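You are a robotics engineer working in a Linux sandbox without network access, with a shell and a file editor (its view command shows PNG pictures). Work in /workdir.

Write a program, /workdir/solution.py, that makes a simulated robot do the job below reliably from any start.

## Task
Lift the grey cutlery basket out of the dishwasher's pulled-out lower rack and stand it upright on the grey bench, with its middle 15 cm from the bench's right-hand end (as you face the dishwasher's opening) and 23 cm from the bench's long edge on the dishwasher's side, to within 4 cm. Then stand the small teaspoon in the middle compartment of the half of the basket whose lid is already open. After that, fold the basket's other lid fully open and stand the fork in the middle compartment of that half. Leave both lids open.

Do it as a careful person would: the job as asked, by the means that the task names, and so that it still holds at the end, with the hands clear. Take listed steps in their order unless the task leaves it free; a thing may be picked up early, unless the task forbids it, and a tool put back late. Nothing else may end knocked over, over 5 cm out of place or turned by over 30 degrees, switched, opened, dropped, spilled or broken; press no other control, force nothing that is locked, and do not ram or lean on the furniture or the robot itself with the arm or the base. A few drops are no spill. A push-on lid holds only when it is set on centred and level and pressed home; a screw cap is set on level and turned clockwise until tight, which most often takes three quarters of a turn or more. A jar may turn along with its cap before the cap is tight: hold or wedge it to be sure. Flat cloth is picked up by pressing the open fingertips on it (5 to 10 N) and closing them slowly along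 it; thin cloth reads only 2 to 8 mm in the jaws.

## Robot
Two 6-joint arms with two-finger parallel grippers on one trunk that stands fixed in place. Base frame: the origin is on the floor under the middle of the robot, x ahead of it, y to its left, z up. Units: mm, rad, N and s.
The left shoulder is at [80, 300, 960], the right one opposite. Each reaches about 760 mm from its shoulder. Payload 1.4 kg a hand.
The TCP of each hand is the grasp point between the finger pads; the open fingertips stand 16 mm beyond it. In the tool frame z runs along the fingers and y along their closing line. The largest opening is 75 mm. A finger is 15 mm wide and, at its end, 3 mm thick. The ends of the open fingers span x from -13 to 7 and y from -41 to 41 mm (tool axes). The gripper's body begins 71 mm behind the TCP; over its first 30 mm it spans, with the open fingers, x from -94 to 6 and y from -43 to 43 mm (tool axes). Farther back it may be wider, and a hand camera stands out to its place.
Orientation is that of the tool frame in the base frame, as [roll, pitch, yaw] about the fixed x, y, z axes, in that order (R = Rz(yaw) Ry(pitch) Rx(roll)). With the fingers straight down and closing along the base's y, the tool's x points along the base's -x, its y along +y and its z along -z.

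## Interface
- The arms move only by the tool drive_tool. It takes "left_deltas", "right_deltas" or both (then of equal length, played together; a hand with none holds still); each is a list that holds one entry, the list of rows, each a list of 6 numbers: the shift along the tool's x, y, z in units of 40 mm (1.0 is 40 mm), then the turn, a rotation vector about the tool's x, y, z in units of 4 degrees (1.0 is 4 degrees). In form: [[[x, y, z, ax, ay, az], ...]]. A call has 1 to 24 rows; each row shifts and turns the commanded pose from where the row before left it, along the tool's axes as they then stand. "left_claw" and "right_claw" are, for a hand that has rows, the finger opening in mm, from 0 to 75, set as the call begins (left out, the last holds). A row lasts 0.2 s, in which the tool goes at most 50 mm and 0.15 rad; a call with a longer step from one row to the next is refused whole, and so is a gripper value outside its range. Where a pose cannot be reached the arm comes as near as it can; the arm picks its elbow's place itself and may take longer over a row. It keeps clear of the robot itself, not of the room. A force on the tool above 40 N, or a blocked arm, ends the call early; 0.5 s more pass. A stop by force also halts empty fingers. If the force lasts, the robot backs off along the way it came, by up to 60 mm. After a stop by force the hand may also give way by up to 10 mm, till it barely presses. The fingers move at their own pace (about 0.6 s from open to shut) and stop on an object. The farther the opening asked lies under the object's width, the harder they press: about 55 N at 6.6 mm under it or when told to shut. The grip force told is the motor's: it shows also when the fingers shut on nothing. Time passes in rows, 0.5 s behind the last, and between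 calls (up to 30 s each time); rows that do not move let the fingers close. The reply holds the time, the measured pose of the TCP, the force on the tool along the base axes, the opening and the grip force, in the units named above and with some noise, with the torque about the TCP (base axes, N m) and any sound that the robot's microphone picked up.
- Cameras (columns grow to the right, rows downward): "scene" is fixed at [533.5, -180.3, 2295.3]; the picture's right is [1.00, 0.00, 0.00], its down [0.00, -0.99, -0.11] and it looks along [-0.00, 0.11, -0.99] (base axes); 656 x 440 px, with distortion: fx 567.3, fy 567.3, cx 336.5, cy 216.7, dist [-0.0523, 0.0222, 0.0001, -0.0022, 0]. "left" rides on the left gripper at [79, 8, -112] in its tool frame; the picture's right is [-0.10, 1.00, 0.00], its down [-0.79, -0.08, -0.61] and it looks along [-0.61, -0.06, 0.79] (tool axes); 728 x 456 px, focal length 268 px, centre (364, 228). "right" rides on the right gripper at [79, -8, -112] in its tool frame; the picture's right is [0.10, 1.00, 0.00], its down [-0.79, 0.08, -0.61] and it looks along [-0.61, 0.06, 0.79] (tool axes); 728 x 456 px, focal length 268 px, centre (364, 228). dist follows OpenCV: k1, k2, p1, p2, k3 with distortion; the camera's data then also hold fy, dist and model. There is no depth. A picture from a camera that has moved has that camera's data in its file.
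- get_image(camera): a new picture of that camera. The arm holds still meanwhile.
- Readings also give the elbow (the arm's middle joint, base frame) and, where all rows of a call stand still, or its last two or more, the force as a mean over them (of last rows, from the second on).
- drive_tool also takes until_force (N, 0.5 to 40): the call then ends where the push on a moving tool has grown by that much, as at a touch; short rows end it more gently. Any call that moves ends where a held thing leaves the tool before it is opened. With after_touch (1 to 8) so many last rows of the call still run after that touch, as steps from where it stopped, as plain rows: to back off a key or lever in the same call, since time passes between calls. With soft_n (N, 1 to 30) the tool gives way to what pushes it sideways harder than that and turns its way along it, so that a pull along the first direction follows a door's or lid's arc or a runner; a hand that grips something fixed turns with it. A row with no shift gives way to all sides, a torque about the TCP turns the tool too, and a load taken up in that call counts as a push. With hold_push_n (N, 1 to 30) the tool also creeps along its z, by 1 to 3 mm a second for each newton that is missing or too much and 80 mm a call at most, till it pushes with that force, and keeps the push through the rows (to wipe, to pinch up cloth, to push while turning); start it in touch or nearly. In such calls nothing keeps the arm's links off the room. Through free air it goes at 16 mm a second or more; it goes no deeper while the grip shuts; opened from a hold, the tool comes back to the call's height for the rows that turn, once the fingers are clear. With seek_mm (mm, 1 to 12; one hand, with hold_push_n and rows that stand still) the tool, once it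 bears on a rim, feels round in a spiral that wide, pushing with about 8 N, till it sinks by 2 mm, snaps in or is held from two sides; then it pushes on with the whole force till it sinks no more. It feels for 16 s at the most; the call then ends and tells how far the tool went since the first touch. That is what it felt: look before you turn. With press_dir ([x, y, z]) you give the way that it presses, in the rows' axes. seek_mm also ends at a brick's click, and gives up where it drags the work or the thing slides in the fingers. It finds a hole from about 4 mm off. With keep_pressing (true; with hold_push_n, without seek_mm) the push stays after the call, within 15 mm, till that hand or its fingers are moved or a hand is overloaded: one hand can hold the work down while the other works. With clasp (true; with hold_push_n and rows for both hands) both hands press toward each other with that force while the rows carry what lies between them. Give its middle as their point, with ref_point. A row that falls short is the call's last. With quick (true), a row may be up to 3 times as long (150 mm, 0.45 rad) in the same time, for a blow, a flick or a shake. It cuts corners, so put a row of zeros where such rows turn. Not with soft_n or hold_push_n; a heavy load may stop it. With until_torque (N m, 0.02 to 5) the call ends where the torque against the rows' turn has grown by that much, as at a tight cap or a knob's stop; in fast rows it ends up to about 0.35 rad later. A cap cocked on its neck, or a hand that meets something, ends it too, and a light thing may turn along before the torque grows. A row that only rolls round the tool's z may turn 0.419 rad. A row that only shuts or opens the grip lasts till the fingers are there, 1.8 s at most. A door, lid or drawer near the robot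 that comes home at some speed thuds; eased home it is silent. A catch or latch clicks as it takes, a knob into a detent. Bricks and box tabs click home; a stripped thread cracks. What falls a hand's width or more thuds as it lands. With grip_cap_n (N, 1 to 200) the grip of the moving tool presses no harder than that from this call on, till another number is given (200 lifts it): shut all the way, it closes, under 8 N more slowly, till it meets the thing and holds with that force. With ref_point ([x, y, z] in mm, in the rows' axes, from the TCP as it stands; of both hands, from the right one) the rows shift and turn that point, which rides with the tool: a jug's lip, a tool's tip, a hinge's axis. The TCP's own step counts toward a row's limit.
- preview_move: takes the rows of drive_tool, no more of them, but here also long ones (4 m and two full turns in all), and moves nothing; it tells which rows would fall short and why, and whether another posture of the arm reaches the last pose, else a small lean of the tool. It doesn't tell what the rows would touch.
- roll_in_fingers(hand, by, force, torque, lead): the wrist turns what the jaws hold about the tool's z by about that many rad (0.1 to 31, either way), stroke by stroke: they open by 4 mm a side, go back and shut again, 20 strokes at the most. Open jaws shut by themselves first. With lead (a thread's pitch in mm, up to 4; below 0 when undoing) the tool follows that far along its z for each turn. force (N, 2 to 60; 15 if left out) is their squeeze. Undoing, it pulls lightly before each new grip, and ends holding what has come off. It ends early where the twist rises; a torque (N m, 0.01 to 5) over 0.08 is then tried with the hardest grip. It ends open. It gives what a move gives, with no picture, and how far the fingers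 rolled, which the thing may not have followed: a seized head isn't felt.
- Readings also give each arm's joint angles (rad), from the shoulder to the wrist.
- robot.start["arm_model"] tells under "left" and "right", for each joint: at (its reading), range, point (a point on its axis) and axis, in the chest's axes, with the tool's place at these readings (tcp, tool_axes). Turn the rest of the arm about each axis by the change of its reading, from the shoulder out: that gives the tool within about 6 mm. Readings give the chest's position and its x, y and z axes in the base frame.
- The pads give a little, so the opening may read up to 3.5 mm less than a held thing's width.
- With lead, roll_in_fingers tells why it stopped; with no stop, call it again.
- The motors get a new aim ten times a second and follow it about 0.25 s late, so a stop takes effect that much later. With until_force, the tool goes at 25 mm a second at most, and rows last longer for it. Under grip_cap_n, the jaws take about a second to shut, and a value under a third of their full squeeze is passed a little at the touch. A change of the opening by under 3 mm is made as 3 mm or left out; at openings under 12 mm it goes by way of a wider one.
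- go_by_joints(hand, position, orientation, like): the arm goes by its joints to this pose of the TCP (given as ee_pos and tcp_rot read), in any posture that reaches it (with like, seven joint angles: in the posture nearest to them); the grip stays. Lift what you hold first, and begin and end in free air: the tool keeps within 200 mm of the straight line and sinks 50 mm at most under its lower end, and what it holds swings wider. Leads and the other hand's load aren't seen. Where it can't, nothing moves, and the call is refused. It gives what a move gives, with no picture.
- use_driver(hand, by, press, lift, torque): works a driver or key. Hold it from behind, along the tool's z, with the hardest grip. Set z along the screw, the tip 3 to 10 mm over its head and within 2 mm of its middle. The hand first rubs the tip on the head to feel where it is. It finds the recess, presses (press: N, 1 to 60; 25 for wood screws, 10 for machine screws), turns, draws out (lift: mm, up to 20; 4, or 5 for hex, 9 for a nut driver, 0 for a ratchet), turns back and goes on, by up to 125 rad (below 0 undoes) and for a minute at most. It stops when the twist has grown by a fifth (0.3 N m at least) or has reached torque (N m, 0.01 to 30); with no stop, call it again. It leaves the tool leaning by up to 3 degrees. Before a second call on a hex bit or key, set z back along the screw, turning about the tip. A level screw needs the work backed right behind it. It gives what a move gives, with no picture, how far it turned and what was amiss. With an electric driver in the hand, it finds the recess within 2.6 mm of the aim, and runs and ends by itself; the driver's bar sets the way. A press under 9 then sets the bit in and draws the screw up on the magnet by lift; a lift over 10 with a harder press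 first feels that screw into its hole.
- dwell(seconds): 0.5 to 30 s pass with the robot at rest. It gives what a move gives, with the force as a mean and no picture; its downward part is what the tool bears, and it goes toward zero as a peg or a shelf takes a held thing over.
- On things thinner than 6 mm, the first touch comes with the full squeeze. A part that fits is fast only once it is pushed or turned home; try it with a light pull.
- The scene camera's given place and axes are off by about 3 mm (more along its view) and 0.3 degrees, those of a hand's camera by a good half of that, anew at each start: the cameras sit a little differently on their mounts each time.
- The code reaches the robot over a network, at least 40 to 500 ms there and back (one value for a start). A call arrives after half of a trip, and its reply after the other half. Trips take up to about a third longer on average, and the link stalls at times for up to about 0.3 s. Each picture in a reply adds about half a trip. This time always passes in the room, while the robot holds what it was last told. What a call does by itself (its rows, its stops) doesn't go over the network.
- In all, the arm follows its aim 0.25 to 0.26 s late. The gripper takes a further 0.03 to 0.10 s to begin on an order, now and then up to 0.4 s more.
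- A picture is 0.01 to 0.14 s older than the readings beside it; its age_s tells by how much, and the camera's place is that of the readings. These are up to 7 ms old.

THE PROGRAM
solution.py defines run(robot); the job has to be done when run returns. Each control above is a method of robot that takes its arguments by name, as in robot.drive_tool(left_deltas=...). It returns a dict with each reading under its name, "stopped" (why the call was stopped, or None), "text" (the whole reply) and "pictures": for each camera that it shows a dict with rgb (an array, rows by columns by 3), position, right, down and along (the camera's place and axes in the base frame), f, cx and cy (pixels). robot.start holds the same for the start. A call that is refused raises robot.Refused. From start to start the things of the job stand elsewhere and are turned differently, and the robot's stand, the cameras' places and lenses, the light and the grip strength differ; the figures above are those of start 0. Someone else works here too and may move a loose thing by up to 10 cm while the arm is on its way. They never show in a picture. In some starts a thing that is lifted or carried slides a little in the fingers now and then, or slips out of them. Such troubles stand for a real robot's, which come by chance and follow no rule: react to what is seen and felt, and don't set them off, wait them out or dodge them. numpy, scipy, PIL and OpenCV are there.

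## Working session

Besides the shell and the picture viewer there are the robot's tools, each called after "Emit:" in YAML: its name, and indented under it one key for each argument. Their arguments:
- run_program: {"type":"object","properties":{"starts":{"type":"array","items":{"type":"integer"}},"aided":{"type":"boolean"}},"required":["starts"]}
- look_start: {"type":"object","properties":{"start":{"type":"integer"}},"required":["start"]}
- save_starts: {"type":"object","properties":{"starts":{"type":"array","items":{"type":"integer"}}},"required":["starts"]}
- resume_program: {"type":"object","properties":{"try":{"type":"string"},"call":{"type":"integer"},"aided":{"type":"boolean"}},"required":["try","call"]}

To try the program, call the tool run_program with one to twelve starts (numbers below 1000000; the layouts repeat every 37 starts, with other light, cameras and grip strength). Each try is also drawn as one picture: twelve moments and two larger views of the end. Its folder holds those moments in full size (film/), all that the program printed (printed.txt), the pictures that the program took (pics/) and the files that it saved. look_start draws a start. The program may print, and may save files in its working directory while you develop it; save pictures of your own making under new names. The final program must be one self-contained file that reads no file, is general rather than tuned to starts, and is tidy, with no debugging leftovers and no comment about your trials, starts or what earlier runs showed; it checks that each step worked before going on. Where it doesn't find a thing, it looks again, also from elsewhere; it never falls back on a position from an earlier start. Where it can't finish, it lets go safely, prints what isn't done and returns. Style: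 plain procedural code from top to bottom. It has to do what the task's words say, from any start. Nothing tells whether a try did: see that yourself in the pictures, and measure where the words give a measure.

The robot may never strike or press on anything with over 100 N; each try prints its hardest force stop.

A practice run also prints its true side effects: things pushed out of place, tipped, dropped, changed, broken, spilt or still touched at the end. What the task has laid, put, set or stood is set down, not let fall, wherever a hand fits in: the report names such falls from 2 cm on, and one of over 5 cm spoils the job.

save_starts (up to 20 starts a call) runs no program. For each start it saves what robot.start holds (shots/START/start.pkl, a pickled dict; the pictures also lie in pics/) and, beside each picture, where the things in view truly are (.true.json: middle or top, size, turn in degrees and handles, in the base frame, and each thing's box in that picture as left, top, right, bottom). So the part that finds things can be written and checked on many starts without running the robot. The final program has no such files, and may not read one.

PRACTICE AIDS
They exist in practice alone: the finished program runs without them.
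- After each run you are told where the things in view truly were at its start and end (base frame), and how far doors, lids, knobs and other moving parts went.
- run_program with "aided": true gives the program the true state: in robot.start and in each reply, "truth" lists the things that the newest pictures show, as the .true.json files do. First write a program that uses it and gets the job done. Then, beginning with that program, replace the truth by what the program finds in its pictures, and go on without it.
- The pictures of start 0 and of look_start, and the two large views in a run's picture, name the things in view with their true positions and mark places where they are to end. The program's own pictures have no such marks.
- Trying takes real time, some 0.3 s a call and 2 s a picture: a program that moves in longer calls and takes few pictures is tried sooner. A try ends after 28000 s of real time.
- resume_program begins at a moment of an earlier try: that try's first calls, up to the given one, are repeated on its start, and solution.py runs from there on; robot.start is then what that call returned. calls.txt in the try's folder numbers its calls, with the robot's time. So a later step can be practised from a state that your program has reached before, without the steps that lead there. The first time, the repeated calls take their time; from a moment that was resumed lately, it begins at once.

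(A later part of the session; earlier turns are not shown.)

```bash
cd /workdir; cat parts/30_planning*
```

```text
# ---------------------------------------------------------------- keeping clear of things

def box(pose, xs, ys, zs):
    spans = np.array([xs, ys, zs], float)
    return pose @ pose_of(spans.mean(1)), np.ptp(spans, axis=1) / 2


def obstacles(hand, skip=(), **supposed):
    """Boxes round all that this hand's arm must not meet, but for the named things, in the room as known or as supposed."""
    world, base = {**WORLD, **supposed}, np.eye(4)
    things = {'robot': [box(base, (-80, 162), (-432, 432), (793, 856)), box(base, (-40, 40), (-40, 40), (856, 2000))]
              + [box(base, (12, 108), (y - 48, y + 48), (856, 925)) for y in (-300, 300)]}
    for beside in set(SIDE) - {hand}:
        tool, shoulder, elbow, wrist = links(beside, read_joints(beside) + ARM[beside]['offset'])[:4]
        things['arm', beside] = [box(tool, (-100, 100), (-62, 62), (-240, 16))]
        for a, b in ((shoulder, elbow), (elbow, wrist)):
            along = turn(2, heading(b - a)) @ turn(1, np.arccos(unit(b - a)[2]))
            things['arm', beside].append(box(pose_of(a, along), (-60, 60), (-45, 45), (-45, norm(b - a) + 45)))
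    if 'bench' in world:
        washer = world['washer']
        things['bench'] = [box(world['bench'], (0, 1700), (0, BENCH_WIDTH), (-100, 0))]
        things['washer'] = [box(washer, (-300, 300), (-500, 138), (BENCH_TOP, 790)), box(washer, (-275, 275), (-500, 110), (790, 835)),
                            box(washer, (-305, 305), (-1100, -478), (0, 1650)), box(washer, (-95, 95), (-15, 12), (950, 1032))]
        things['rack'] = [box(washer, (-260, 260), (-500, 8), (835, 965))]
    if 'basket' in world:
        basket = world['basket']
        things['basket'] = [box(basket, (-3, 3), (-113, 113), (0, 120)), box(basket, (-13, 13), (-113, 113), (120, 131))]
        things['bar'] = [box(basket, (-10, 10), (-45, 45), (205, 219))]
        for half in (1, -1):
            things['basket'] += [box(basket, (half * 76, half * 81), (-113, 113), (0, 128)),
                                 box(basket, (-81, 81), (half * 28, half * 113), (0, 90)),
                                 box(basket, (-81, 81), (half * 108, half * 113), (90, 128)),
                                 box(basket, (-10, 10), (half * 100, half * 113), (128, 207))]
            things['bar'].append(box(basket, (-10, 10), (half * 45, half * 100), (196, 216)))
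            lid = hinge(basket, half, world['lids'][half])
            things['basket'] += [box(lid, (0, LID_WIDTH), (-99, 99), (-3, 3)), box(lid, (LID_WIDTH, TAB_END), (-20, 20), (-3, 3))]
    for name, pose in world['lying'].items():
        things[name] = [box(pose, CUTLERY[name][[0, -1], 0], (-14, 14), (0, CUTLERY[name][:, 2].max()))]
    for name, half in world['standing'].items():
        things[name] = [box(world['basket'], (half * 10, half * 110), (-60, 60), (90, np.ptp(CUTLERY[name][:, 0])))]
    boxes = [one for name, group in things.items() if name not in skip for one in group]
    return inv(np.array([pose for pose, _ in boxes])), np.array([size for _, size in boxes])


def around_basket(hand, *more):
    return obstacles(hand, skip=('basket', 'bar', *more))


def hand_balls(claw):
    """Balls (x, y, z, radius) in the tool frame that stand for the hand; those of the fingertips come first."""
    fin = [(5, 14), (-8, 14), (5, 5), (-15, 5), (5, -5), (-25, -5), (5, -15), (-35, -15), (5, -25), (-20, -25), (-46, -25),
           (5, -35), (-57, -35), (5, -45), (-30, -45), (-72, -45), (4, -55), (-20, -55), (-45, -55), (-70, -55), (-91, -55)]
    balls = [(x, side * (claw / 2 + 2 + face * 0.3 * (14 - z)), z, 2) for x, z in fin for side in (1, -1) for face in (0, 1)]
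    balls += [(x, y, -73, 12) for x in (-6, -32, -58, -84) for y in (-34, -11, 11, 34)]
    balls += [(-44, 0, z, 31) for z in (-105, -135, -165)]
    return np.array(balls + [(x, 0, -112, 12) for x in (0, 20, 40, 60)] + [(87, 0, -114, 22)], float)


def balls_of(name):
    """Balls round the basket's foot and rim or along a piece's edge, in its own frame."""
    if name in CUTLERY:
        return np.array([(*point, 1.5) for point in outline_of(name)[0][::3]])
    ring = [(x, y) for x in (-76, 76) for y in (-108, -54, 0, 54, 108)] + [(x, y) for x in (-25, 25) for y in (-108, 108)]
    return np.array([(x, y, z, 5) for x, y in ring for z in (5, 70, 123)], float)


def carried(name, grip):
    """A thing's balls as seen from the tool that grips it so."""
    balls = balls_of(name)
    return np.c_[apply(inv(grip), balls[:, :3]), balls[:, 3]]


def arm_balls(hand, q, claw, load):
    """Centres and radii of balls round the hand, its load and the arm, for joint angles of shape (n, 6)."""
    tool, shoulder, elbow, wrist, knuckle, motor = links(hand, q)
    local = np.vstack([hand_balls(claw), load])
    centres = apply_each(tool, local[:, :3])
    limbs = [(knuckle + 70 * motor, 38), (wrist + 50 * motor, 35), (wrist, 42), (elbow, 55), ((shoulder + elbow) / 2, 40)]
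    limbs += [(elbow + part * (wrist - elbow), 38) for part in (0.2, 0.4, 0.6, 0.8)]
    return np.concatenate([centres, np.stack([c for c, _ in limbs], 1)], 1), np.r_[local[:, 3], [r for _, r in limbs]]


def box_distance(boxes, points):
    """Signed distance from each point to the nearest box."""
    flat, nearest = points.reshape(-1, 3).T.astype(np.float32), np.inf
    for inverse, size in zip(*map(np.float32, boxes)):
        over = np.abs(inverse[:3, :3] @ flat + inverse[:3, 3:]) - size[:, None]
        nearest = np.minimum(nearest, np.sqrt(np.square(np.maximum(over, 0)).sum(0)) + np.minimum(over.max(0), 0))
    return nearest.reshape(points.shape[:-1])


def room_to_stand(name, poses):
    """The room round a thing in each of these poses on the bench, toward other things and toward the bench's edges."""
    balls = balls_of(name)
    points = apply_each(poses, balls[:, :3])
    gaps = box_distance(obstacles(None, skip=('bench', name, 'bar' if name == 'basket' else name)), points) - balls[:, 3]
    return np.minimum(gaps, within_bench(points)).min(1)


def clearance(hand, q, boxes, claw, load=NO_LOAD, tips=True):
    """The room that the arm has at each set of joint angles, toward the boxes and toward its own links."""
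    centres, radii = arm_balls(hand, q + ARM[hand]['offset'], claw, load)
    gaps = (box_distance(boxes, centres) - radii)[:, 0 if tips else 16:].min(1)
    shoulder, elbow, wrist = links(hand, q + ARM[hand]['offset'])[1:4]
    outlying = np.r_[0, len(hand_balls(claw)) - 1 + np.arange(len(load) + 1)]
    for a, b in ((shoulder - [0, 0, 60], elbow), (elbow, wrist)):
        offset, limb = centres[:, outlying] - a[:, None], (b - a)[:, None]
        part = np.clip((offset * limb).sum(2) / np.square(limb).sum(2), 0, 1)[..., None]
        gaps = np.minimum(gaps, (norm(offset - part * limb, axis=2) - radii[outlying] - 35).min(1))
    outward = np.sum((links(hand, q)[4] - shoulder) * turn(2, SIDE[hand] * q[:, 0])[:, :, 0], 1)
    return np.minimum(gaps, outward - 10)


def joint_room(q):
    """How far the nearest joint is from its limit, or the elbow from being straight."""
    return np.nan_to_num(np.minimum(np.minimum(q - JOINT_LOW, JOINT_HIGH - q).min(-1), q[..., 2] - 0.42), nan=-1)


def ease(hand, poses, boxes, claw, load=NO_LOAD, tips=True):
    """A mark in mm for each of n ways through k tool poses, shape (n, k, 4, 4); above zero it can be done."""
    q = joints_to_reach(hand, poses)
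    marks = 200 * (joint_room(q).min(1) - 1.5 * DEG)
    able = marks > 0
    if able.any():
        gaps = clearance(hand, q[able].reshape(-1, 6), boxes, claw, load, tips)
        marks[able] = np.minimum(marks[able], gaps.reshape(able.sum(), -1).min(1))
    return marks


def joint_way(start, end, step):
    """Joint angles from start to end, the end included, so close that the tool moves by about step between them."""
    count = int(np.abs(end - start) @ [400, 350, 300, 200, 150, 60] / step) + 1
    return np.linspace(start, end, count + 1)[1:]


def route(hand, start, goal):
    """Sets of joint angles that lead to the goal through free air, or None."""
    boxes, claw, load = obstacles(hand), ARM[hand]['claw'], ARM[hand]['load']
    ends = np.array([start, goal])
    end_gaps = clearance(hand, ends, boxes, claw, load)

    def free(a, b):
        q = joint_way(a, b, 25)
        needed = np.minimum(30, (end_gaps - 3 + 50 * norm(q[:, None] - ends, axis=2)).min(1))
        return all((clearance(hand, q[k::4], boxes, claw, load) > needed[k::4]).all() for k in range(min(4, len(q))))

    def straightened(way):
        if len(way) < 3:
            return way[1:]
        skip = next(k for k in range(len(way) - 1, 0, -1) if k == 1 or free(way[0], way[k]))
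        return [way[skip]] + straightened(way[skip:])

    if free(start, goal):
        return [goal]
    random, trees = np.random.default_rng(len(ARM[hand]['trail'])), ([[start]], [[goal]])
    for k in range(800):
        own, opposite = trees[k % 2], trees[1 - k % 2]
        way = own[-1 if random.random() < 0.5 else random.integers(len(own))]
        vias = np.clip(way[-1] + random.normal(size=(16, 6)) * random.uniform(0.05, 0.35), JOINT_LOW + 3 * DEG, JOINT_HIGH - 3 * DEG)
        worth = np.minimum(clearance(hand, vias, boxes, claw, load), 70) - 30 * norm(vias - opposite[0][0], axis=1)
        via = vias[np.argmax(worth - 1000 * (joint_room(vias) < 0))]
        if free(way[-1], via):
            own.append(way + [via])
            for onward in (opposite[0], min(opposite, key=lambda other_way: norm(other_way[-1] - via))):
                if free(via, onward[-1]):
                    return straightened((own[-1] + onward[::-1])[::1 - 2 * (k % 2)])
    return None
```

```bash
cd /workdir; cat parts/40_motion* parts/45_looking*
```

```text
# ---------------------------------------------------------------- moving

def read_pose(hand):
    return pose_of(NOW[hand + '_ee_pos'], Rotation.from_euler('xyz', NOW[hand + '_tcp_rot']).as_matrix())


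def read_joints(hand):
    q = joints_for(hand, read_pose(hand))
    return q if np.isfinite(q).all() else np.delete(NOW[hand + '_joint angles'], 2)


def true_tool(hand, q):
    return tool_at(hand, q + ARM[hand]['offset'])


def joints_to_reach(hand, poses):
    return joints_for(hand, poses) - ARM[hand]['offset']


def tool_now(hand):
    return true_tool(hand, read_joints(hand))


def tool_aimed(hand):
    return true_tool(hand, ARM[hand]['aim'])


def rest_where_it_is(hand):
    ARM[hand].update(sent=read_pose(hand), aim=read_joints(hand), bias=np.zeros(6), lean=np.zeros(6))


def drive(hand, way, claw=None, **options):
    """Plays sets of joint angles as rows, with allowances for sag and friction."""
    arm = ARM[hand]
    if claw is not None:
        arm['claw'], options[hand + '_claw'] = claw, float(claw)
    rows = []
    for q in way:
        arm['lean'] = np.where(np.abs(q - arm['aim']) > 0.001, np.sign(q - arm['aim']), arm['lean'])
        command = np.clip(q + arm['bias'] + FRICTION * arm['lean'], JOINT_LOW + 0.002, JOINT_HIGH - 0.002)
        for pose in between(arm['sent'], tool_at(hand, command), 45, 0.14):
            move = inv(arm['sent']) @ pose
            rows.append(np.r_[move[:3, 3] / 40, spin_vector(move[:3, :3]) / (4 * DEG)].tolist())
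            arm['sent'] = pose
        arm['aim'] = q
    for first in range(0, len(rows), 24):
        NOW.update(WORLD['robot'].drive_tool(**{hand + '_deltas': [rows[first:first + 24]]}, **options))
        if NOW['stopped']:
            rest_where_it_is(hand)
            arm['trail'] += list(way[:norm(way - arm['aim'], axis=1).argmin()])
            raise Setback('the %s arm was stopped: %s' % (hand, NOW['stopped']))
    arm['trail'] += list(way)


def settle(hand, within):
    """Leads the soft arm on till its readings are at the aim."""
    arm = ARM[hand]
    for _ in range(4):
        miss = inv(tool_aimed(hand)) @ tool_now(hand)
        if max(norm(miss[:3, 3]), 100 * norm(spin_vector(miss[:3, :3]))) < within:
            return
        error = arm['aim'] - read_joints(hand)
        arm['lean'] = np.where(np.abs(error) > 0.0015, np.sign(error), arm['lean'])
        arm['bias'] = np.clip(arm['bias'] + 0.9 * error, -0.1, 0.1)
        drive(hand, [arm['aim']])


def glide(hand, poses, step=25.0, within=2.0, claw=None):
    """Moves the tool in straight lines through the poses."""
    stops = [tool_aimed(hand)] + list(np.reshape(poses, (-1, 4, 4)))
    way = joints_to_reach(hand, np.concatenate([between(a, b, step) for a, b in zip(stops, stops[1:])]))
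    if not np.isfinite(way).all() or (way < JOINT_LOW - 0.03).any() or (way > JOINT_HIGH + 0.03).any():
        raise Setback('the %s arm cannot follow the line' % hand)
    drive(hand, way, claw)
    if within:
        settle(hand, within)


def travel(hand, goal, within=3.0, claw=None):
    """Goes through free air to a tool pose or to a set of joint angles."""
    goal = goal if np.ndim(goal) == 1 else joints_to_reach(hand, goal)
    vias = route(hand, ARM[hand]['aim'], goal) if np.isfinite(goal).all() else None
    if vias is None:
        raise Setback('the %s arm finds no free way' % hand)
    stops = [ARM[hand]['aim']] + vias
    if not ARM[hand]['holds']:
        ARM[hand]['trail'] = stops[:1]
    drive(hand, np.concatenate([joint_way(a, b, 55) for a, b in zip(stops, stops[1:])]), claw)
    if within:
        settle(hand, within)


def set_claw(hand, claw, **options):
    drive(hand, [ARM[hand]['aim']] * 3, claw, **options)
    return NOW[hand + '_opening']


def park(hand):
    if np.abs(ARM[hand]['aim'] - PARKED).max() > 0.02:
        travel(hand, PARKED, within=None)
        ARM[hand]['trail'] = []


def lag(hand):
    """How far the tool stays above its aim."""
    return tool_now(hand)[2, 3] - tool_aimed(hand)[2, 3]


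def sink_to_touch(hand, most):
    """Lowers the hand till it no longer follows its aim."""
    for _ in range(int(most / 4)):
        glide(hand, shifted(tool_aimed(hand), [0, 0, -4]), within=None)
        if lag(hand) > 4.5:
            return
    raise Setback('the %s hand meets nothing below it' % hand)


def check_grip(hand, name):
    least, most = (8, 18) if name == 'basket' else (3, 16)
    if not least < NOW[hand + '_opening'] < most:
        raise Setback('the %s hand does not hold the %s: it is %.1f mm open' % (hand, name, NOW[hand + '_opening']))


def note_hold(hand, name, grip):
    """Notes what the hand holds, and how: grip is the tool's pose in the thing's frame."""
    ARM[hand].update(holds=name, grip=grip, load=carried(name, grip))


def take_hold(hand, name, grip):
    set_claw(hand, 0)
    check_grip(hand, name)
    note_hold(hand, name, grip)
    ARM[hand].update(approach=ARM[hand]['trail'], trail=[ARM[hand]['aim']])


def let_go(hand, claw):
    ARM[hand].update(holds=None, load=NO_LOAD, trail=[])
    set_claw(hand, claw)


def held_pose(hand):
    return tool_now(hand) @ inv(ARM[hand]['grip'])


def retrace(hand, keep):
    """Takes the arm back along its trail, of which so many places are kept."""
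    trail = ARM[hand]['trail']
    if keep < len(trail):
        drive(hand, trail[keep - 1:][::-1])
        ARM[hand]['trail'] = trail[:keep]


def come_free(hand):
    """Puts back what the hand still holds, and draws the hand back till it has room."""
    arm, stopped = ARM[hand], NOW.get('stopped')
    if arm['holds'] and set_claw(hand, 0) > 2.5:
        heights = tool_at(hand, np.array(arm['trail']))[:, 2, 3]
        retrace(hand, np.argmax(heights >= min(heights[0] + 35, heights.max())) + 1)
        sink_to_touch(hand, 90)
        let_go(hand, 45)
        arm['trail'] = arm['approach']
    arm.update(holds=None, load=NO_LOAD)
    if arm['trail']:
        trail = np.array(arm['trail'] + [arm['aim']])
        gaps = clearance(hand, trail, obstacles(hand), max(arm['claw'], 28))
        if gaps[-1] < 10 and arm['claw'] < 28:
            set_claw(hand, 28)
        away = norm(tool_at(hand, trail)[:, :3, 3] - read_pose(hand)[:3, 3], axis=1) >= 30 * bool(stopped)
        roomy = np.flatnonzero(away & (gaps > 12))
        retrace(hand, roomy[-1] + 1 if len(roomy) else gaps.argmax() + 1)
    arm['trail'] = []


def other(hand):
    return 'left' if hand == 'right' else 'right'
# ---------------------------------------------------------------- looking

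def calibrate(hand):
    """Fits the offsets of the arm's joints to all that its camera has seen of the room's edges."""
    arm = ARM[hand]
    q, seen, weight = (np.array(column) for column in zip(*arm['sightings']))

    def misfit(offset):
        twist = spin_vector(seen @ tool_at(hand, q + offset)[:, :3, :3].transpose(0, 2, 1))
        stray = tool_at(hand, AT_WORK + offset)[:3, 3] - tool_at(hand, AT_WORK)[:3, 3]
        return np.r_[(weight @ twist[..., None]).ravel(), offset / OFFSET_SPREAD, stray / 6]
    arm['offset'] = least_squares(misfit, arm['offset'], loss='soft_l1', f_scale=1.5).x


def look(hand):
    """A picture from the hand's camera; it also improves the arm's calibration, unless the arm is loaded."""
    arm = ARM[hand]
    cam = camera_of(WORLD['robot'].get_image(camera=hand), hand)
    read = cam['pose'] @ inv(arm['mount'])
    q = joints_for(hand, read)
    hide_hand(cam, read, NOW[hand + '_opening'])
    cam['pose'] = true_tool(hand, q) @ arm['mount']
    if not len(arm['load']):
        twist, doubt = camera_twist(cam, room_yaws())
        weight = inv(np.linalg.cholesky(doubt + np.eye(3) * (0.25 * DEG) ** 2))
        arm['sightings'].append((q, spin(twist) @ true_tool(hand, q)[:3, :3], weight))
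        calibrate(hand)
    cam['pose'] = true_tool(hand, q) @ arm['mount']
    return cam


def room_yaws():
    return [heading(WORLD[name][:, 0]) for name in ('washer', 'bench')]


def look_from(hand, eye, points, near):
    """Takes a picture of the points from about the given place, in a posture not far from the near one."""
    mount, random, count = ARM[hand]['mount'], np.random.default_rng(len(ARM[hand]['sightings'])), 6000
    eyes = eye + random.normal(size=(count, 3)) * random.uniform(10, 90, (count, 1))
    way = unit(points.mean(0) - eyes)
    rot = pointing(heading(way.T), -np.arcsin(way[:, 2]), random.uniform(-np.pi, np.pi, count)) @ turn(1, random.uniform(0.1, 0.4, count))
    poses = pose_of(eyes - rot @ mount[:3, 3], rot)
    x, y, z = np.moveaxis((points - eyes[:, None]) @ rot @ mount[:3, :3], -1, 0)
    outside = np.maximum(np.maximum(np.abs(x / z) - 1.1, np.abs(y / z + 0.47) - 0.3), 0).max(1)
    q = joints_to_reach(hand, poses)
    cost = norm(eyes - eye, axis=1) / 50 + norm(q - near, axis=1) + 20 * outside + 100 * (joint_room(q) < 4 * DEG)
    likely = np.argsort(cost)[:500]
    room = ease(hand, poses[likely, None], obstacles(hand), ARM[hand]['claw'], ARM[hand]['load'])
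    if room.max() < 15:
        raise Setback('the %s arm finds no place to look from' % hand)
    travel(hand, poses[likely[np.argmin(cost[likely] + np.maximum(35 - room, 0) / 6 + 100 * (room < 15))]], within=None)
    return look(hand)


def scene_picture():
    cam = camera_of(WORLD['robot'].get_image(camera='scene'), 'scene')
    cam['pose'] = WORLD.setdefault('scene camera', cam['pose'])
    return cam


def look_from_above():
    """A picture from the scene camera, with both arms out of the way."""
    for hand in SIDE:
        park(hand)
    return scene_picture()


def survey():
    """Finds the dishwasher, the bench and the basket, and squares the scene camera with them."""
    for _ in range(3):
        cam = look_from_above()
        for squared in (False, True):
            found = find_dishwasher(cam)
            bench = find_bench(cam, found[0]) if found else None
            if bench is None:
                break
            WORLD.update(washer=found[0], basket=found[1], bench=bench)
            if squared:
                return
            cam['pose'][:3, :3] = spin(camera_twist(cam, room_yaws())[0]) @ cam['pose'][:3, :3]
    raise Setback('the dishwasher, the basket or the bench is not in sight')


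def find_basket():
    """Finds the basket from above, in the rack or on the bench."""
    for _ in range(3):
        cam = look_from_above()
        bars = [(abs(length - 226), middle, yaw) for foot in (BENCH_TOP, RACK_FLOOR)
                for middle, yaw, length in teal_bars(cam, foot + BAR_MIDDLE)]
        for misfit, middle, yaw in sorted(bars, key=lambda bar: bar[0]):
            across = yaw + np.pi / 2 * np.sign(turn(2, yaw)[:, 1] @ WORLD['basket'][:3, 0])
            basket = fit_basket([cam], upright(middle - [0, 0, BAR_MIDDLE], across), [10, 10, 1, 0.01, 0.01, 0.1])
            if misfit < 25 and basket is not None:
                WORLD['basket'] = upright(basket[:3, 3], heading(basket[:, 0]))
                return
    raise Setback('the basket is not to be seen standing anywhere')


def note_basket(cam):
    """Takes the basket's pose and its lids' angles from a hand's picture; tells whether it showed them."""
    found = fit_basket([cam], WORLD['basket'], [14, 14, 10, 0.004, 0.004, 0.02])
    if found is not None:
        WORLD['basket'] = found
        for half in (1, -1):
            angle, fit = lid_angle(cam, found, half)
            if fit > 0.33:
                WORLD['lids'][half] = angle
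    return found is not None


def measure_basket(hand, half, near):
    """Measures the basket and its lids with the hand's camera, from the side of one half."""
    corners = [(x, y, z) for x, z in ((0, 215), (half * 75, 128)) for y in (-115, 115)]
    for eye in np.array([(200, 0, 300), (240, 50, 260), (180, -50, 370)]) * [half, 1, 1]:
        if note_basket(look_from(hand, apply(WORLD['basket'], eye), apply(WORLD['basket'], corners), near)):
            return
        find_basket()
    raise Setback('the %s hand does not see the basket' % hand)


def find_piece(name):
    """Looks for the piece on the bench, first from above, then from nearby with a hand's camera; tells whether it is there."""
    finds = find_cutlery(look_from_above(), np.array([330, 0]), 520, 0.1)
    places = [pose[:3, 3] for merit, kind, pose in sorted(finds, key=lambda find: -find[0] - 0.2 * (find[1] == name)) if merit > 0.12]
    places = places[:3] + list(apply(WORLD['bench'], [(x, y, 0) for y in (450, 620, 80) for x in (130, 350)]))
    for place in places:
        hand = 'left' if place[1] > -60 else 'right'
        park(other(hand))
        square = place + np.array([(-90, 0, 0), (90, 0, 0), (0, -90, 0), (0, 90, 0)])
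        try:
            cam = look_from(hand, place + [0, 0, 300], square, AT_WORK)
        except Setback:
            continue
        seen = {kind: pose for merit, kind, pose in find_cutlery(cam, place, 200, 6)[::-1] if merit > 0.26}
        WORLD['lying'].update({kind: pose for kind, pose in seen.items() if kind not in WORLD['standing']})
        print('find', name, place, {kind: pose[:2, 3] for kind, pose in seen.items()})  #D
        if name in seen:
            return True
    return False
```

```bash
cd /workdir; cat parts/50_basket* parts/55_lids*
```

```text
# ---------------------------------------------------------------- the basket

def basket_goal():
    return apply(WORLD['bench'], [150, 230, 0])


def basket_at_goal():
    return WORLD['basket'][2, 3] < BENCH_TOP + 40 and norm((WORLD['basket'][:3, 3] - basket_goal())[:2]) < 36


def bar_grips():
    """Tool poses in the basket's frame that pinch the bar from above and below, coming over the shut lid."""
    skew, roll = combinations(np.arange(-60, 61, 5) * DEG, [np.pi / 2, -np.pi / 2])
    grips = backed(pose_of([0, 0, BAR_MIDDLE], pointing(np.pi + skew, 0, roll)), 11)
    balls = hand_balls(45)[16:]
    gaps = box_distance(obstacles(None, skip=('bar',)), apply_each(WORLD['basket'] @ grips, balls[:, :3])) - balls[:, 3]
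    return grips[gaps.min(1) > 3]


def leaning(stands, lean):
    return stands @ pose_of([0, 0, 0], turn(1, -lean))


def hold_marks(stands, grips, leans=LEANS):
    """Marks for holding the basket where it stands, by stand, hand, grip and how far it leans away from the hand."""
    poses = (leaning(stands[:, None, None], leans) @ grips[:, None]).reshape(-1, 4, 4)
    ways = np.stack([backed(poses, 45), poses, shifted(poses, [0, 0, 170])], 1)
    marks = np.stack([ease(hand, ways, around_basket(hand), 45).reshape(len(stands), len(grips), -1) for hand in SIDE], 1)
    return np.minimum(marks, 30) - 6 * np.abs(grips[:, None, 1, 2]) - 60 * leans


def stands_at_goal():
    """For each way the basket may face, its roomiest pose at the goal, and that room."""
    yaws = heading(WORLD['washer'][:, 0]) + np.arange(0, 360, 10) * DEG
    yaw, dx, dy = combinations(yaws, np.arange(-30, 31, 4), np.arange(-30, 31, 4))
    stands = upright(basket_goal() + np.c_[dx, dy, 0 * dx], yaw)
    room = np.minimum(room_to_stand('basket', stands), 1.2 * (40 - np.hypot(dx, dy))).reshape(len(yaws), -1)
    return stands.reshape(len(yaws), -1, 4, 4)[range(len(yaws)), room.argmax(1)], room.max(1)


def prospects(stand):
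    """A mark for how well the rest of the job can be done with the basket standing so."""
    real = dict(WORLD)
    WORLD.update(basket=stand, standing={})
    marks = [plan_lid(1)[0]]
    marks += [max(pick_marks(hand, name, pose[None], middle_grips()).max() for hand in SIDE) for name, pose in WORLD['lying'].items()]
    WORLD['lids'] = {1: LID_OPEN, -1: LID_OPEN}
    marks += [2.5 * max(plan_standing(hand, name, end_grips(name)[0], 2000)[0] for hand in SIDE) for name in CUTLERY]
    WORLD.update(real)
    return min(marks)


def level_way(hand, start, stand, grip, count=400):
    """Tool poses that carry the basket level from the start to above the stand on the roomiest of many bows, or None."""
    end = shifted(stand @ grip, [0, 0, max(200, start[2, 3] - BENCH_TOP - BAR_MIDDLE - 35)])
    random, straight = np.random.default_rng(0), between(start, end, 30, 0.1)
    swell = np.sin(np.linspace(0, np.pi, len(straight) + 1)[1:])[:, None]
    bows = random.normal(size=(count, 1, 4)) * [70, 70, 30, 0.4] * np.linspace(0, 1.5, count)[:, None, None] * swell
    ways = pose_of(straight[:, :3, 3] + bows[..., :3], turn(2, bows[..., 3]) @ straight[:, :3, :3])
    marks = ease(hand, ways[:, ::-2], around_basket(hand), 14, carried('basket', grip))
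    return ways[np.argmax(np.minimum(marks, 35) - np.linspace(0, 8, count))] if marks.max() > 4 else None


def plan_carry():
    """The hand, grip and stand for the next carry: to the goal, or to a place from which the basket can be brought there."""
    grips = bar_grips()
    stands, room = stands_at_goal()
    here, there = hold_marks(WORLD['basket'][None], grips, LEANS[:1]), hold_marks(stands, grips)
    direct = np.minimum(here, there).max((1, 2, 3))
    worth = np.minimum(room, np.where(direct > 0, direct + 10, there.max((1, 2, 3)) / 3))
    judged = []
    while worth.argmax() not in judged and worth.max() > 0:
        judged.append(worth.argmax())
        worth[judged[-1]] = min(worth.max(), max(prospects(stands[judged[-1]]), 0.1))
    best = worth.argmax()
    print('stand', stands[best][:3, 3], heading(stands[best][:, 0]) / DEG, 'worth', worth[best], room[best], direct[best], len(judged))  #D
    stands, marks = stands[[best]], np.minimum(here, there[[best]])
    if direct[best] <= 0:
        x, y, yaw = combinations(np.arange(100, 520, 40), np.arange(130, 620, 40), np.arange(0, 360, 20) * DEG)
        stands = WORLD['bench'] @ upright(np.c_[x, y, 0 * x], yaw)
        stands = stands[room_to_stand('basket', stands) > 20]
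        midway = hold_marks(stands, grips)
        onward = np.minimum(midway[..., :1], there[best] + 10).max((1, 2, 3), keepdims=True)
        marks = np.minimum(np.minimum(here, midway), onward)
    for place in zip(*np.unravel_index(np.argsort(-marks, axis=None)[:12], marks.shape)):
        hand, grip, stand = list(SIDE)[place[1]], grips[place[2]], leaning(stands[place[0]], LEANS[place[3]])
        lifted = shifted(WORLD['basket'] @ grip, [0, 0, LIFT])
        if worth[best] > 0 and marks[place] > 0 and level_way(hand, lifted, stand, grip) is not None:
            print('carry', hand, grip[:3, 2] * 57, grip[2, 1], LEANS[place[3]] / DEG, stand[:3, 3], heading(stand[:, 0]) / DEG, marks[place])  #D
            return hand, grip, stand
    raise Setback('there is no way to bring the basket to its place')


def take_basket(hand, grip):
    """Grips the basket by its handle and lifts it."""
    measure_basket(hand, 1, joints_to_reach(hand, WORLD['basket'] @ grip))
    if WORLD['lids'][1] > LID_OPEN / 2:
        raise Setback('a lid stands in the way of the handle')
    viewpoint = WORLD['basket'] @ grip @ pose_of([55, 0, -80])
    if ease(hand, viewpoint[None, None], obstacles(hand), 75)[0] > 15:
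        travel(hand, viewpoint, claw=75)
        if not note_basket(look(hand)):
            raise Setback('the basket is not where it was')
    travel(hand, backed(WORLD['basket'] @ grip, 45), claw=45)
    glide(hand, backed(WORLD['basket'] @ grip, 25), within=1.5)
    glide(hand, WORLD['basket'] @ grip, step=10, within=1.5)
    take_hold(hand, 'basket', grip)
    glide(hand, shifted(tool_aimed(hand), [0, 0, LIFT]), step=12, within=None)
    show(hand, 'lifted')  #D
    check_grip(hand, 'basket')


def sight_held_basket(hand):
    """Sees from above where the basket hangs, and notes that as the hand's grip on it."""
    check_grip(hand, 'basket')
    held = held_pose(hand)
    seen = fit_basket([scene_picture()], held, [15, 15, 2, 0.01, 0.01, 0.1])
    if seen is not None:
        miss = (seen - held)[:3] @ [0, 0, BAR_MIDDLE, 1] * [1, 1, 0]
        print('held miss', miss, (heading(seen[:, 0]) - heading(held[:, 0])) / DEG)  #D
        twist = turn(2, heading(seen[:, 0]) - heading(held[:, 0]))
        note_hold(hand, 'basket', inv(pose_of(held[:3, 3] + miss, twist @ held[:3, :3])) @ tool_now(hand))


def set_basket_down(hand, stand):
    """Carries the basket to the stand, lowers it there and draws the hand back."""
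    way = level_way(hand, tool_aimed(hand), stand, ARM[hand]['grip'])
    if way is None:
        raise Setback('there is no room to carry the basket')
    glide(hand, way, step=20, within=None)
    for height in (205, 190, 130, 75, 30):
        held = held_pose(hand)
        twist = turn(2, heading(stand[:, 0]) - heading(held[:, 0]))
        aimed, sag = tool_aimed(hand), lag(hand)
        glide(hand, pose_of(aimed[:3, 3] + stand[:3, 3] + [0, 0, height] - held[:3, 3], twist @ aimed[:3, :3]), step=15, within=None)
        show(hand, 'foot miss %s' % (held_pose(hand) - stand)[:3, 3])  #D
        if lag(hand) > max(sag, 0) + 12:
            raise Setback('the basket meets something on its way down')
        if height in (205, 130):
            sight_held_basket(hand)
    sink_to_touch(hand, 100)
    show(hand, 'touch')  #D
    if held_pose(hand)[2, 3] > BENCH_TOP + 35:
        raise Setback('the basket rests on something other than the bench')
    WORLD['basket'] = upright(stand[:3, 3], heading(stand[:, 0]))
    glide(hand, shifted(tool_aimed(hand), (WORLD['basket'] - stand)[:3] @ [81, 0, BAR_MIDDLE, 1]), step=4, within=None)
    show(hand, 'righted')  #D
    let_go(hand, 36)
    show(hand, 'let go')  #D
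    glide(hand, backed(tool_aimed(hand), 45), step=12, within=None)


def move_basket():
    """Sees to it that the basket stands at its goal."""
    for _ in range(4):
        find_basket()
        if basket_at_goal():
            return
        hand, grip, stand = plan_carry()
        take_basket(hand, grip)
        set_basket_down(hand, stand)
    raise Setback('the basket does not stand at its place')
# ---------------------------------------------------------------- the lids

def plan_lid(half, count=3000):
    """The mark, hand and tool poses of the best way for shut fingers to come under the lid's tab and sweep it open."""
    random, basket, start = np.random.default_rng(0), WORLD['basket'], WORLD['lids'][half]
    skew, pitch, roll = random.uniform([-1.2, 0, -np.pi], [1.2, 0.6, np.pi], (count, 3)).T
    rot = basket[:3, :3] @ pointing(np.pi * (half > 0) + skew, pitch, roll)
    tips = [apply(hinge(basket, half, start), [[TAB_END + 22, 0, -26], [TAB_END - 5, 0, -24], [TAB_END - 5, 0, 8]])]
    tips += [apply(hinge(basket, half, angle), [[LID_WIDTH + 1, 0, 3]]) for angle in np.linspace(min(start + 0.3, LID_OPEN), LID_OPEN, 6)]
    tips += [apply(hinge(basket, half, LID_OPEN), [[TAB_END, 0, -45]])]
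    ways = pose_of(np.vstack(tips) - (rot @ FINGERTIP)[:, None], rot[:, None])
    options = []
    for hand in SIDE:
        marks = ease(hand, ways[:, [0, 1, 5, -2, -1]], around_basket(hand), 0)
        able = np.flatnonzero(marks > 0)
        if len(able):
            close = obstacles(hand, lids={1: LID_OPEN, -1: LID_OPEN})
            marks[able] = np.minimum(marks[able], 4 * ease(hand, ways[able][:, [1, 3, 5, -2]], close, 0, tips=False))
        choice = np.argmax(np.minimum(marks, 30) - 30 * pitch - 8 * np.maximum(np.cos(roll), 0) - 15 * np.abs(skew) - 100 * (marks < 5))
        options.append((marks[choice] - 15 * abs(skew[choice]), hand, ways[choice]))
    return max(options, key=lambda option: option[0])


def open_lid(half):
    """Sees to it that the lid of the half stands fully open."""
    for _ in range(3):
        mark, hand, way = plan_lid(half)
        park(other(hand))
        measure_basket(hand, half, joints_to_reach(hand, way[-1]))
        print('lids', np.array(list(WORLD['lids'].values())) / DEG)  #D
        if WORLD['lids'][half] > LID_OPEN - 7 * DEG:
            return
        mark, sweeper, way = plan_lid(half)
        print('lid plan', mark, sweeper, (inv(WORLD['basket']) @ way[0])[:3, 2] * 57)  #D
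        if mark < -10:
            raise Setback('the lid is out of reach')
        if sweeper == hand:
            set_claw(hand, 0)
            travel(hand, way[0], within=1.5)
            glide(hand, way[1], step=8, within=1.5)
            glide(hand, way[2:-1], step=6, within=None)
            show(hand, 'swept')  #D
            WORLD['lids'][half] = LID_OPEN
            glide(hand, way[-1], step=12, within=None)
    raise Setback('the lid is not fully open')
```

```bash
cd /workdir; cat parts/60_cutlery* parts/90_run*; cat dev/mk.sh dev/log_tail.py
```

```text
# ---------------------------------------------------------------- the cutlery

def piece_grip(place, slope, roll=np.pi):
    """Tool poses in a lying piece's frame, with the fingertips on the bench at a place along it.

    The fingers point toward the head and down by the slope.
    """
    rot = pointing(0 * slope, slope, roll)
    return pose_of(np.stack([place + 0 * slope, 0 * slope, 7 * np.abs(np.cos(slope))], -1) - rot @ FINGERTIP, rot)


def end_grips(name):
    """Grips near the handle's end, from which the piece can be lowered into the basket."""
    place, slope, roll = combinations(END_GRIPS[name], np.array([48, 56, 64, 74]) * DEG, [np.pi, 0])
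    return piece_grip(CUTLERY[name][0, 0] + place, slope, roll)


def middle_grips():
    slope, roll = combinations(np.arange(50, 131, 10) * DEG, [0, np.pi])
    return piece_grip(-28, slope, roll)


def head_of(name):
    return CUTLERY[name][-1] * [1, 0, 1]


def pick_marks(hand, name, places, grips):
    """Marks for taking or laying the piece at each place with each grip."""
    poses = (places[:, None] @ grips).reshape(-1, 4, 4)
    return ease(hand, raised(poses, (0, 45, 90)), obstacles(hand, skip=('bench', name)), 50).reshape(len(places), -1)


def plan_standing(hand, name, grip, count=6000):
    """The mark and the tool's pose in the basket's frame at which the piece, so gripped, stands best in its compartment."""
    random = np.random.default_rng(0)
    lean = random.normal(size=(count, 3)) * [0.15, 0.15, 0]
    rot = spin(lean) @ turn(2, random.uniform(-np.pi, np.pi, count)) @ turn(1, np.pi / 2)
    foot = np.c_[HALF[name] * random.uniform(20, 60, count), random.uniform(-10, 10, count), random.uniform(7, 17, count)]
    poses = WORLD['basket'] @ pose_of(foot - rot @ head_of(name), rot) @ grip
    boxes, load = obstacles(hand, skip=('bench',)), carried(name, grip)
    marks = ease(hand, poses[:, None], boxes, 20, load)
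    best = np.argsort(-marks)[:count // 40]
    marks = np.minimum(marks[best], ease(hand, raised(poses[best], range(25, 176, 25)), boxes, 10, load))
    choice = np.argmax(marks - 0.2 * foot[best, 2])
    return marks[choice], inv(WORLD['basket']) @ poses[best[choice]]


def standing_options(name):
    """(mark, hand, grip) for the ways to stand the piece in the basket that are about as good as the best, which is first."""
    options = [(plan_standing(hand, name, grip, 2500)[0], hand, grip) for hand in SIDE for grip in end_grips(name)]
    options.sort(key=lambda option: -option[0])
    return [option for option in options if option[0] > min(options[0][0] - 1.5, 9)]


def sight_held_piece(hand):
    """Looks how the piece sits in the hand, and notes that if it shows clearly; gives the picture."""
    name, grip = ARM[hand]['holds'], ARM[hand]['grip']
    check_grip(hand, name)
    cam = look(hand)
    tool = cam['pose'] @ inv(ARM[hand]['mount'])
    pose, strength = track_piece(cam, name, tool @ inv(grip), apply(grip, FINGERTIP), [7, 1.5, 1, 0.03, 0.04, 0.03])
    change = inv(tool @ inv(grip)) @ pose  #D
    print('in hand', round(float(strength), 2), change[:3, 3], spin_vector(change[:3, :3]) / DEG, 'tip', apply(change, head_of(name)) - head_of(name))  #D
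    if strength > 0.4:
        note_hold(hand, name, inv(pose) @ tool)
    return cam


def pick_up(hand, name, grip):
    """Takes the piece from the bench."""
    park(other(hand))
    lying = WORLD['lying'][name]
    over = shifted(lying @ grip, [0, 0, 70])
    set_claw(hand, 75)
    cam = look_from(hand, (over @ ARM[hand]['mount'])[:3, 3], apply(lying, CUTLERY[name][[0, -1]] * [1.1, 0, 1]), joints_to_reach(hand, over))
    finds = [pose for merit, kind, pose in find_cutlery(cam, lying[:3, 3], 130, 7) if kind == name and merit > 0.22]
    if not finds:
        del WORLD['lying'][name]
        raise Setback('the %s is not where it was' % name)
    WORLD['lying'][name] = lying = finds[0]
    print(name, 'seen', lying[:3, 3], heading(lying[:, 0]) / DEG)  #D
    if pick_marks(hand, name, lying[None], grip[None]).max() < 0:
        raise Setback('the %s cannot be taken that way' % name)
    travel(hand, shifted(lying @ grip, [0, 0, 45]), claw=50)
    glide(hand, shifted(lying @ grip, [0, 0, 24]), step=12, within=1.5)
    lying, strength = track_piece(look(hand), name, WORLD['lying'].pop(name), np.zeros(3), [4, 3, 1.5, 1e-3, 1e-3, 0.03])
    print(name, 'tracked', lying[:3, 3], heading(lying[:, 0]) / DEG, strength)  #D
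    if strength < 0.17:
        raise Setback('the %s is not where it was' % name)
    glide(hand, shifted(lying @ grip, [0, 0, 14]), step=12, within=1.5)
    sink_to_touch(hand, 44)
    show(hand, 'touch')  #D
    take_hold(hand, name, grip)
    print('sits', (inv(lying) @ tool_now(hand))[:3, 3], grip[:3, 3], NOW[hand + '_opening'])  #D
    glide(hand, shifted(tool_aimed(hand), [0, 0, 80]), step=12)
    sight_held_piece(hand)


def lay_down(hand, place):
    name, pose = ARM[hand]['holds'], place @ ARM[hand]['grip']
    travel(hand, shifted(pose, [0, 0, 60]))
    glide(hand, shifted(pose, [0, 0, 22]), step=12)
    check_grip(hand, name)
    sink_to_touch(hand, 56)
    let_go(hand, 40)
    WORLD['lying'][name] = place
    glide(hand, shifted(tool_aimed(hand), [0, 0, 70]), step=15, within=None)


def plan_relay(name, options):
    """The mark, hand, grip and place for laying the piece anew so that one of the options can take it."""
    x, y, yaw = combinations(np.arange(60, 520, 40), np.arange(60, 700, 40), np.arange(0, 360, 20) * DEG)
    places = WORLD['bench'] @ upright(np.c_[x, y, 0 * x], yaw)
    lying, grips, places = WORLD['lying'][name], middle_grips(), places[room_to_stand(name, places) > 42]
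    ready = np.max([pick_marks(hand, name, places, grip[None])[:, 0] for _, hand, grip in options], 0)
    places, ready = places[ready >= min(ready.max(), 25)], ready[ready >= min(ready.max(), 25)]
    plans = []
    for hand in SIDE:
        taking = pick_marks(hand, name, lying[None], grips)
        laying = np.minimum(pick_marks(hand, name, places, grips), ready[:, None])
        marks = np.minimum(taking, laying)
        worth = np.minimum(marks, 30) + 0.3 * np.minimum(laying, 50) - 10 * np.abs(grips[:, 0, 2])
        place, grip = np.unravel_index(np.argmax(worth - 0.02 * norm(places[:, None, :3, 3] - lying[:3, 3], axis=2)), worth.shape)
        plans.append((marks[place, grip], hand, grips[grip], places[place]))
    return max(plans, key=lambda plan: plan[0])


def put_in_basket(hand):
    """Lowers the held piece, head first, to the floor of its compartment and leaves it there."""
    name = ARM[hand]['holds']
    within_basket = plan_standing(hand, name, ARM[hand]['grip'])[1]
    travel(hand, shifted(WORLD['basket'] @ within_basket, [0, 0, 175]))
    if not note_basket(sight_held_piece(hand)):
        raise Setback('the basket is not where it was')
    mark, within_basket = plan_standing(hand, name, ARM[hand]['grip'], 12000)
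    print('standing', mark, within_basket[:3, 3])  #D
    if mark < 2:
        raise Setback('the %s does not fit in as it is held' % name)
    travel(hand, shifted(WORLD['basket'] @ within_basket, [0, 0, 175]))
    for height in (140, 95, 50, 15):
        glide(hand, shifted(WORLD['basket'] @ within_basket, [0, 0, height]), step=10, within=1.5 if height > 90 else None)
        show(hand, 'foot %s' % apply(inv(WORLD['basket']) @ held_pose(hand), head_of(name)))  #D
        check_grip(hand, name)
        if lag(hand) > 12:
            raise Setback('the %s meets something on its way in' % name)
        if height == 95 and not note_basket(look(hand)):
            raise Setback('the basket is not where it was')
    sink_to_touch(hand, 56)
    foot = apply(inv(WORLD['basket']) @ held_pose(hand), head_of(name))
    show(hand, 'touch %s' % foot)  #D
    look(hand)  #D
    if (np.abs(foot - [41 * HALF[name], 0, 3]) > [38, 28, 25]).any():
        raise Setback('the %s is not on the floor of its compartment' % name)
    let_go(hand, 28)
    WORLD['standing'][name] = HALF[name]
    glide(hand, backed(tool_aimed(hand), 70), step=10, within=None)
    look(hand)  #D
    glide(hand, shifted(tool_aimed(hand), [0, 0, 90]), step=20, within=None)


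def stand_piece(name):
    """Sees to it that the piece stands in the middle compartment of its half."""
    for _ in range(4):
        if name in WORLD['standing']:
            return
        if name not in WORLD['lying'] and not find_piece(name):
            raise Setback('the %s is not to be seen on the bench' % name)
        for hand in SIDE:
            park(hand)
        options = standing_options(name)
        marks = [min(pick_marks(hand, name, WORLD['lying'][name][None], grip[None]).max(), 30) for _, hand, grip in options]
        print(name, 'options', ' '.join('%.0f%s%.0f/%.0f%s' % (m, h[0], np.arcsin(-g[2, 2]) / DEG, apply(g, FINGERTIP)[0], 'u' if g[2, 0] < 0 else '') for m, h, g in options), np.array(marks))  #D
        if max(marks) > 12:
            _, hand, grip = options[np.argmax([mark + 2 * option[0] * (mark > 12) for mark, option in zip(marks, options)])]
            pick_up(hand, name, grip)
            put_in_basket(hand)
        else:
            mark, hand, grip, place = plan_relay(name, options)
            print('relay', name, mark, hand, place[:3, 3], heading(place[:, 0]) / DEG, grip[:3, 2])  #D
            if mark < 0:
                del WORLD['lying'][name]
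                raise Setback('the %s is out of reach' % name)
            pick_up(hand, name, grip)
            lay_down(hand, place)
    raise Setback('the %s is not in the basket' % name)
# ---------------------------------------------------------------- the job

def get_bearings():
    """Surveys the room, calibrates both arms, and notes where the cutlery lies."""
    survey()
    for hand in SIDE:
        look(hand)
    for name in CUTLERY:
        if name not in WORLD['lying']:
            find_piece(name)


def check_the_end():
    """Makes sure that the lids are still open, the basket in its place, and no piece back on the bench."""
    for half in (1, -1):
        open_lid(half)
    find_basket()
    if not basket_at_goal():
        raise Setback('the basket has left its place')


def recover():
    for hand in SIDE:
        for _ in range(3):
            try:
                come_free(hand)
                break
            except (Setback, WORLD['robot'].Refused) as trouble:
                print('While coming free:', trouble)


def attempt(step, *args):
    """Runs a step, and after a setback again; tells whether it was done."""
    for _ in range(6):
        try:
            step(*args)
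            return True
        except (Setback, WORLD['robot'].Refused) as trouble:
            print('Setback:', trouble)
            recover()
    return False


def run(robot):
    NOW.update(robot.start)
    WORLD.update(robot=robot, lying={}, standing={}, lids={1: 0, -1: LID_OPEN})
    for hand in SIDE:
        mount = inv(read_pose(hand)) @ camera_of(robot.start, hand)['pose']
        ARM[hand] = {'offset': np.zeros(6), 'sightings': [], 'mount': mount, 'claw': 75, 'holds': None, 'load': NO_LOAD, 'trail': []}
        rest_where_it_is(hand)
    steps = [('find the dishwasher, the basket and the bench', get_bearings),
             ('stand the basket on the bench', move_basket),
             ('see that the first lid is open', open_lid, -1),
             ('stand the teaspoon in the basket', stand_piece, 'teaspoon'),
             ('see that the basket is still in its place', move_basket),
             ('open the second lid', open_lid, 1),
             ('stand the fork in the basket', stand_piece, 'fork'),
             ('check the result', check_the_end)]
    while steps and attempt(*steps[0][1:]):
        steps.pop(0)
    for hand in SIDE:
        attempt(park, hand)
    print('Not done: ' + '; '.join(step[0] for step in steps) if steps else 'Done.')
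#!/bin/bash
# mk.sh [extra files]: development build
cd /workdir; python3 - "$@" <<'P'
import glob,sys
open('solution.py','w').write('\n\n\n'.join(open(f).read().strip('\n') for f in sorted(glob.glob('parts/[0-9]*.py'))+sys.argv[1:]+['dev/log_tail.py'])+'\n')
P
python3 -m py_compile solution.py


# ---- development only
import pickle as _pickle, traceback as _tb
np.set_printoptions(precision=1, suppress=True, linewidth=170)
_LOG = []
class _Spy:
    def __init__(s, robot): s.r = robot; s.start = robot.start; s.Refused = robot.Refused; s.n = 0
    def __getattr__(s, name):
        def call(**k):
            r = getattr(s.r, name)(**k); s.n += 1
            import copy, sys
            f = sys._getframe(1); where = []
            while f and f.f_code.co_name != 'run': where.append(f.f_code.co_name); f = f.f_back
            _LOG.append(dict(n=s.n, call=name, args=k, reply=r, now={a: b for a, b in NOW.items() if a not in ('pictures', 'truth')}, arm=copy.deepcopy(ARM), world=copy.deepcopy({a: b for a, b in WORLD.items() if a != 'robot'}), where=where[::-1]))
            return r
        return call
def show(hand, tag=''):
    T, A = tool_now(hand), tool_aimed(hand)
    print(len(_LOG), tag, hand[0], 't', NOW['t'], 'p', T[:3, 3], 'err', T[:3, 3] - A[:3, 3], spin_vector(T[:3, :3] @ A[:3, :3].T) / DEG, 'F', NOW[hand + '_force'], 'open', NOW[hand + '_opening'])
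_run = run
def run(robot):
    try: _run(_Spy(robot))
    except Exception: print(_tb.format_exc())
    finally: _pickle.dump((robot.start, _LOG), open('log.pkl', 'wb'))
```

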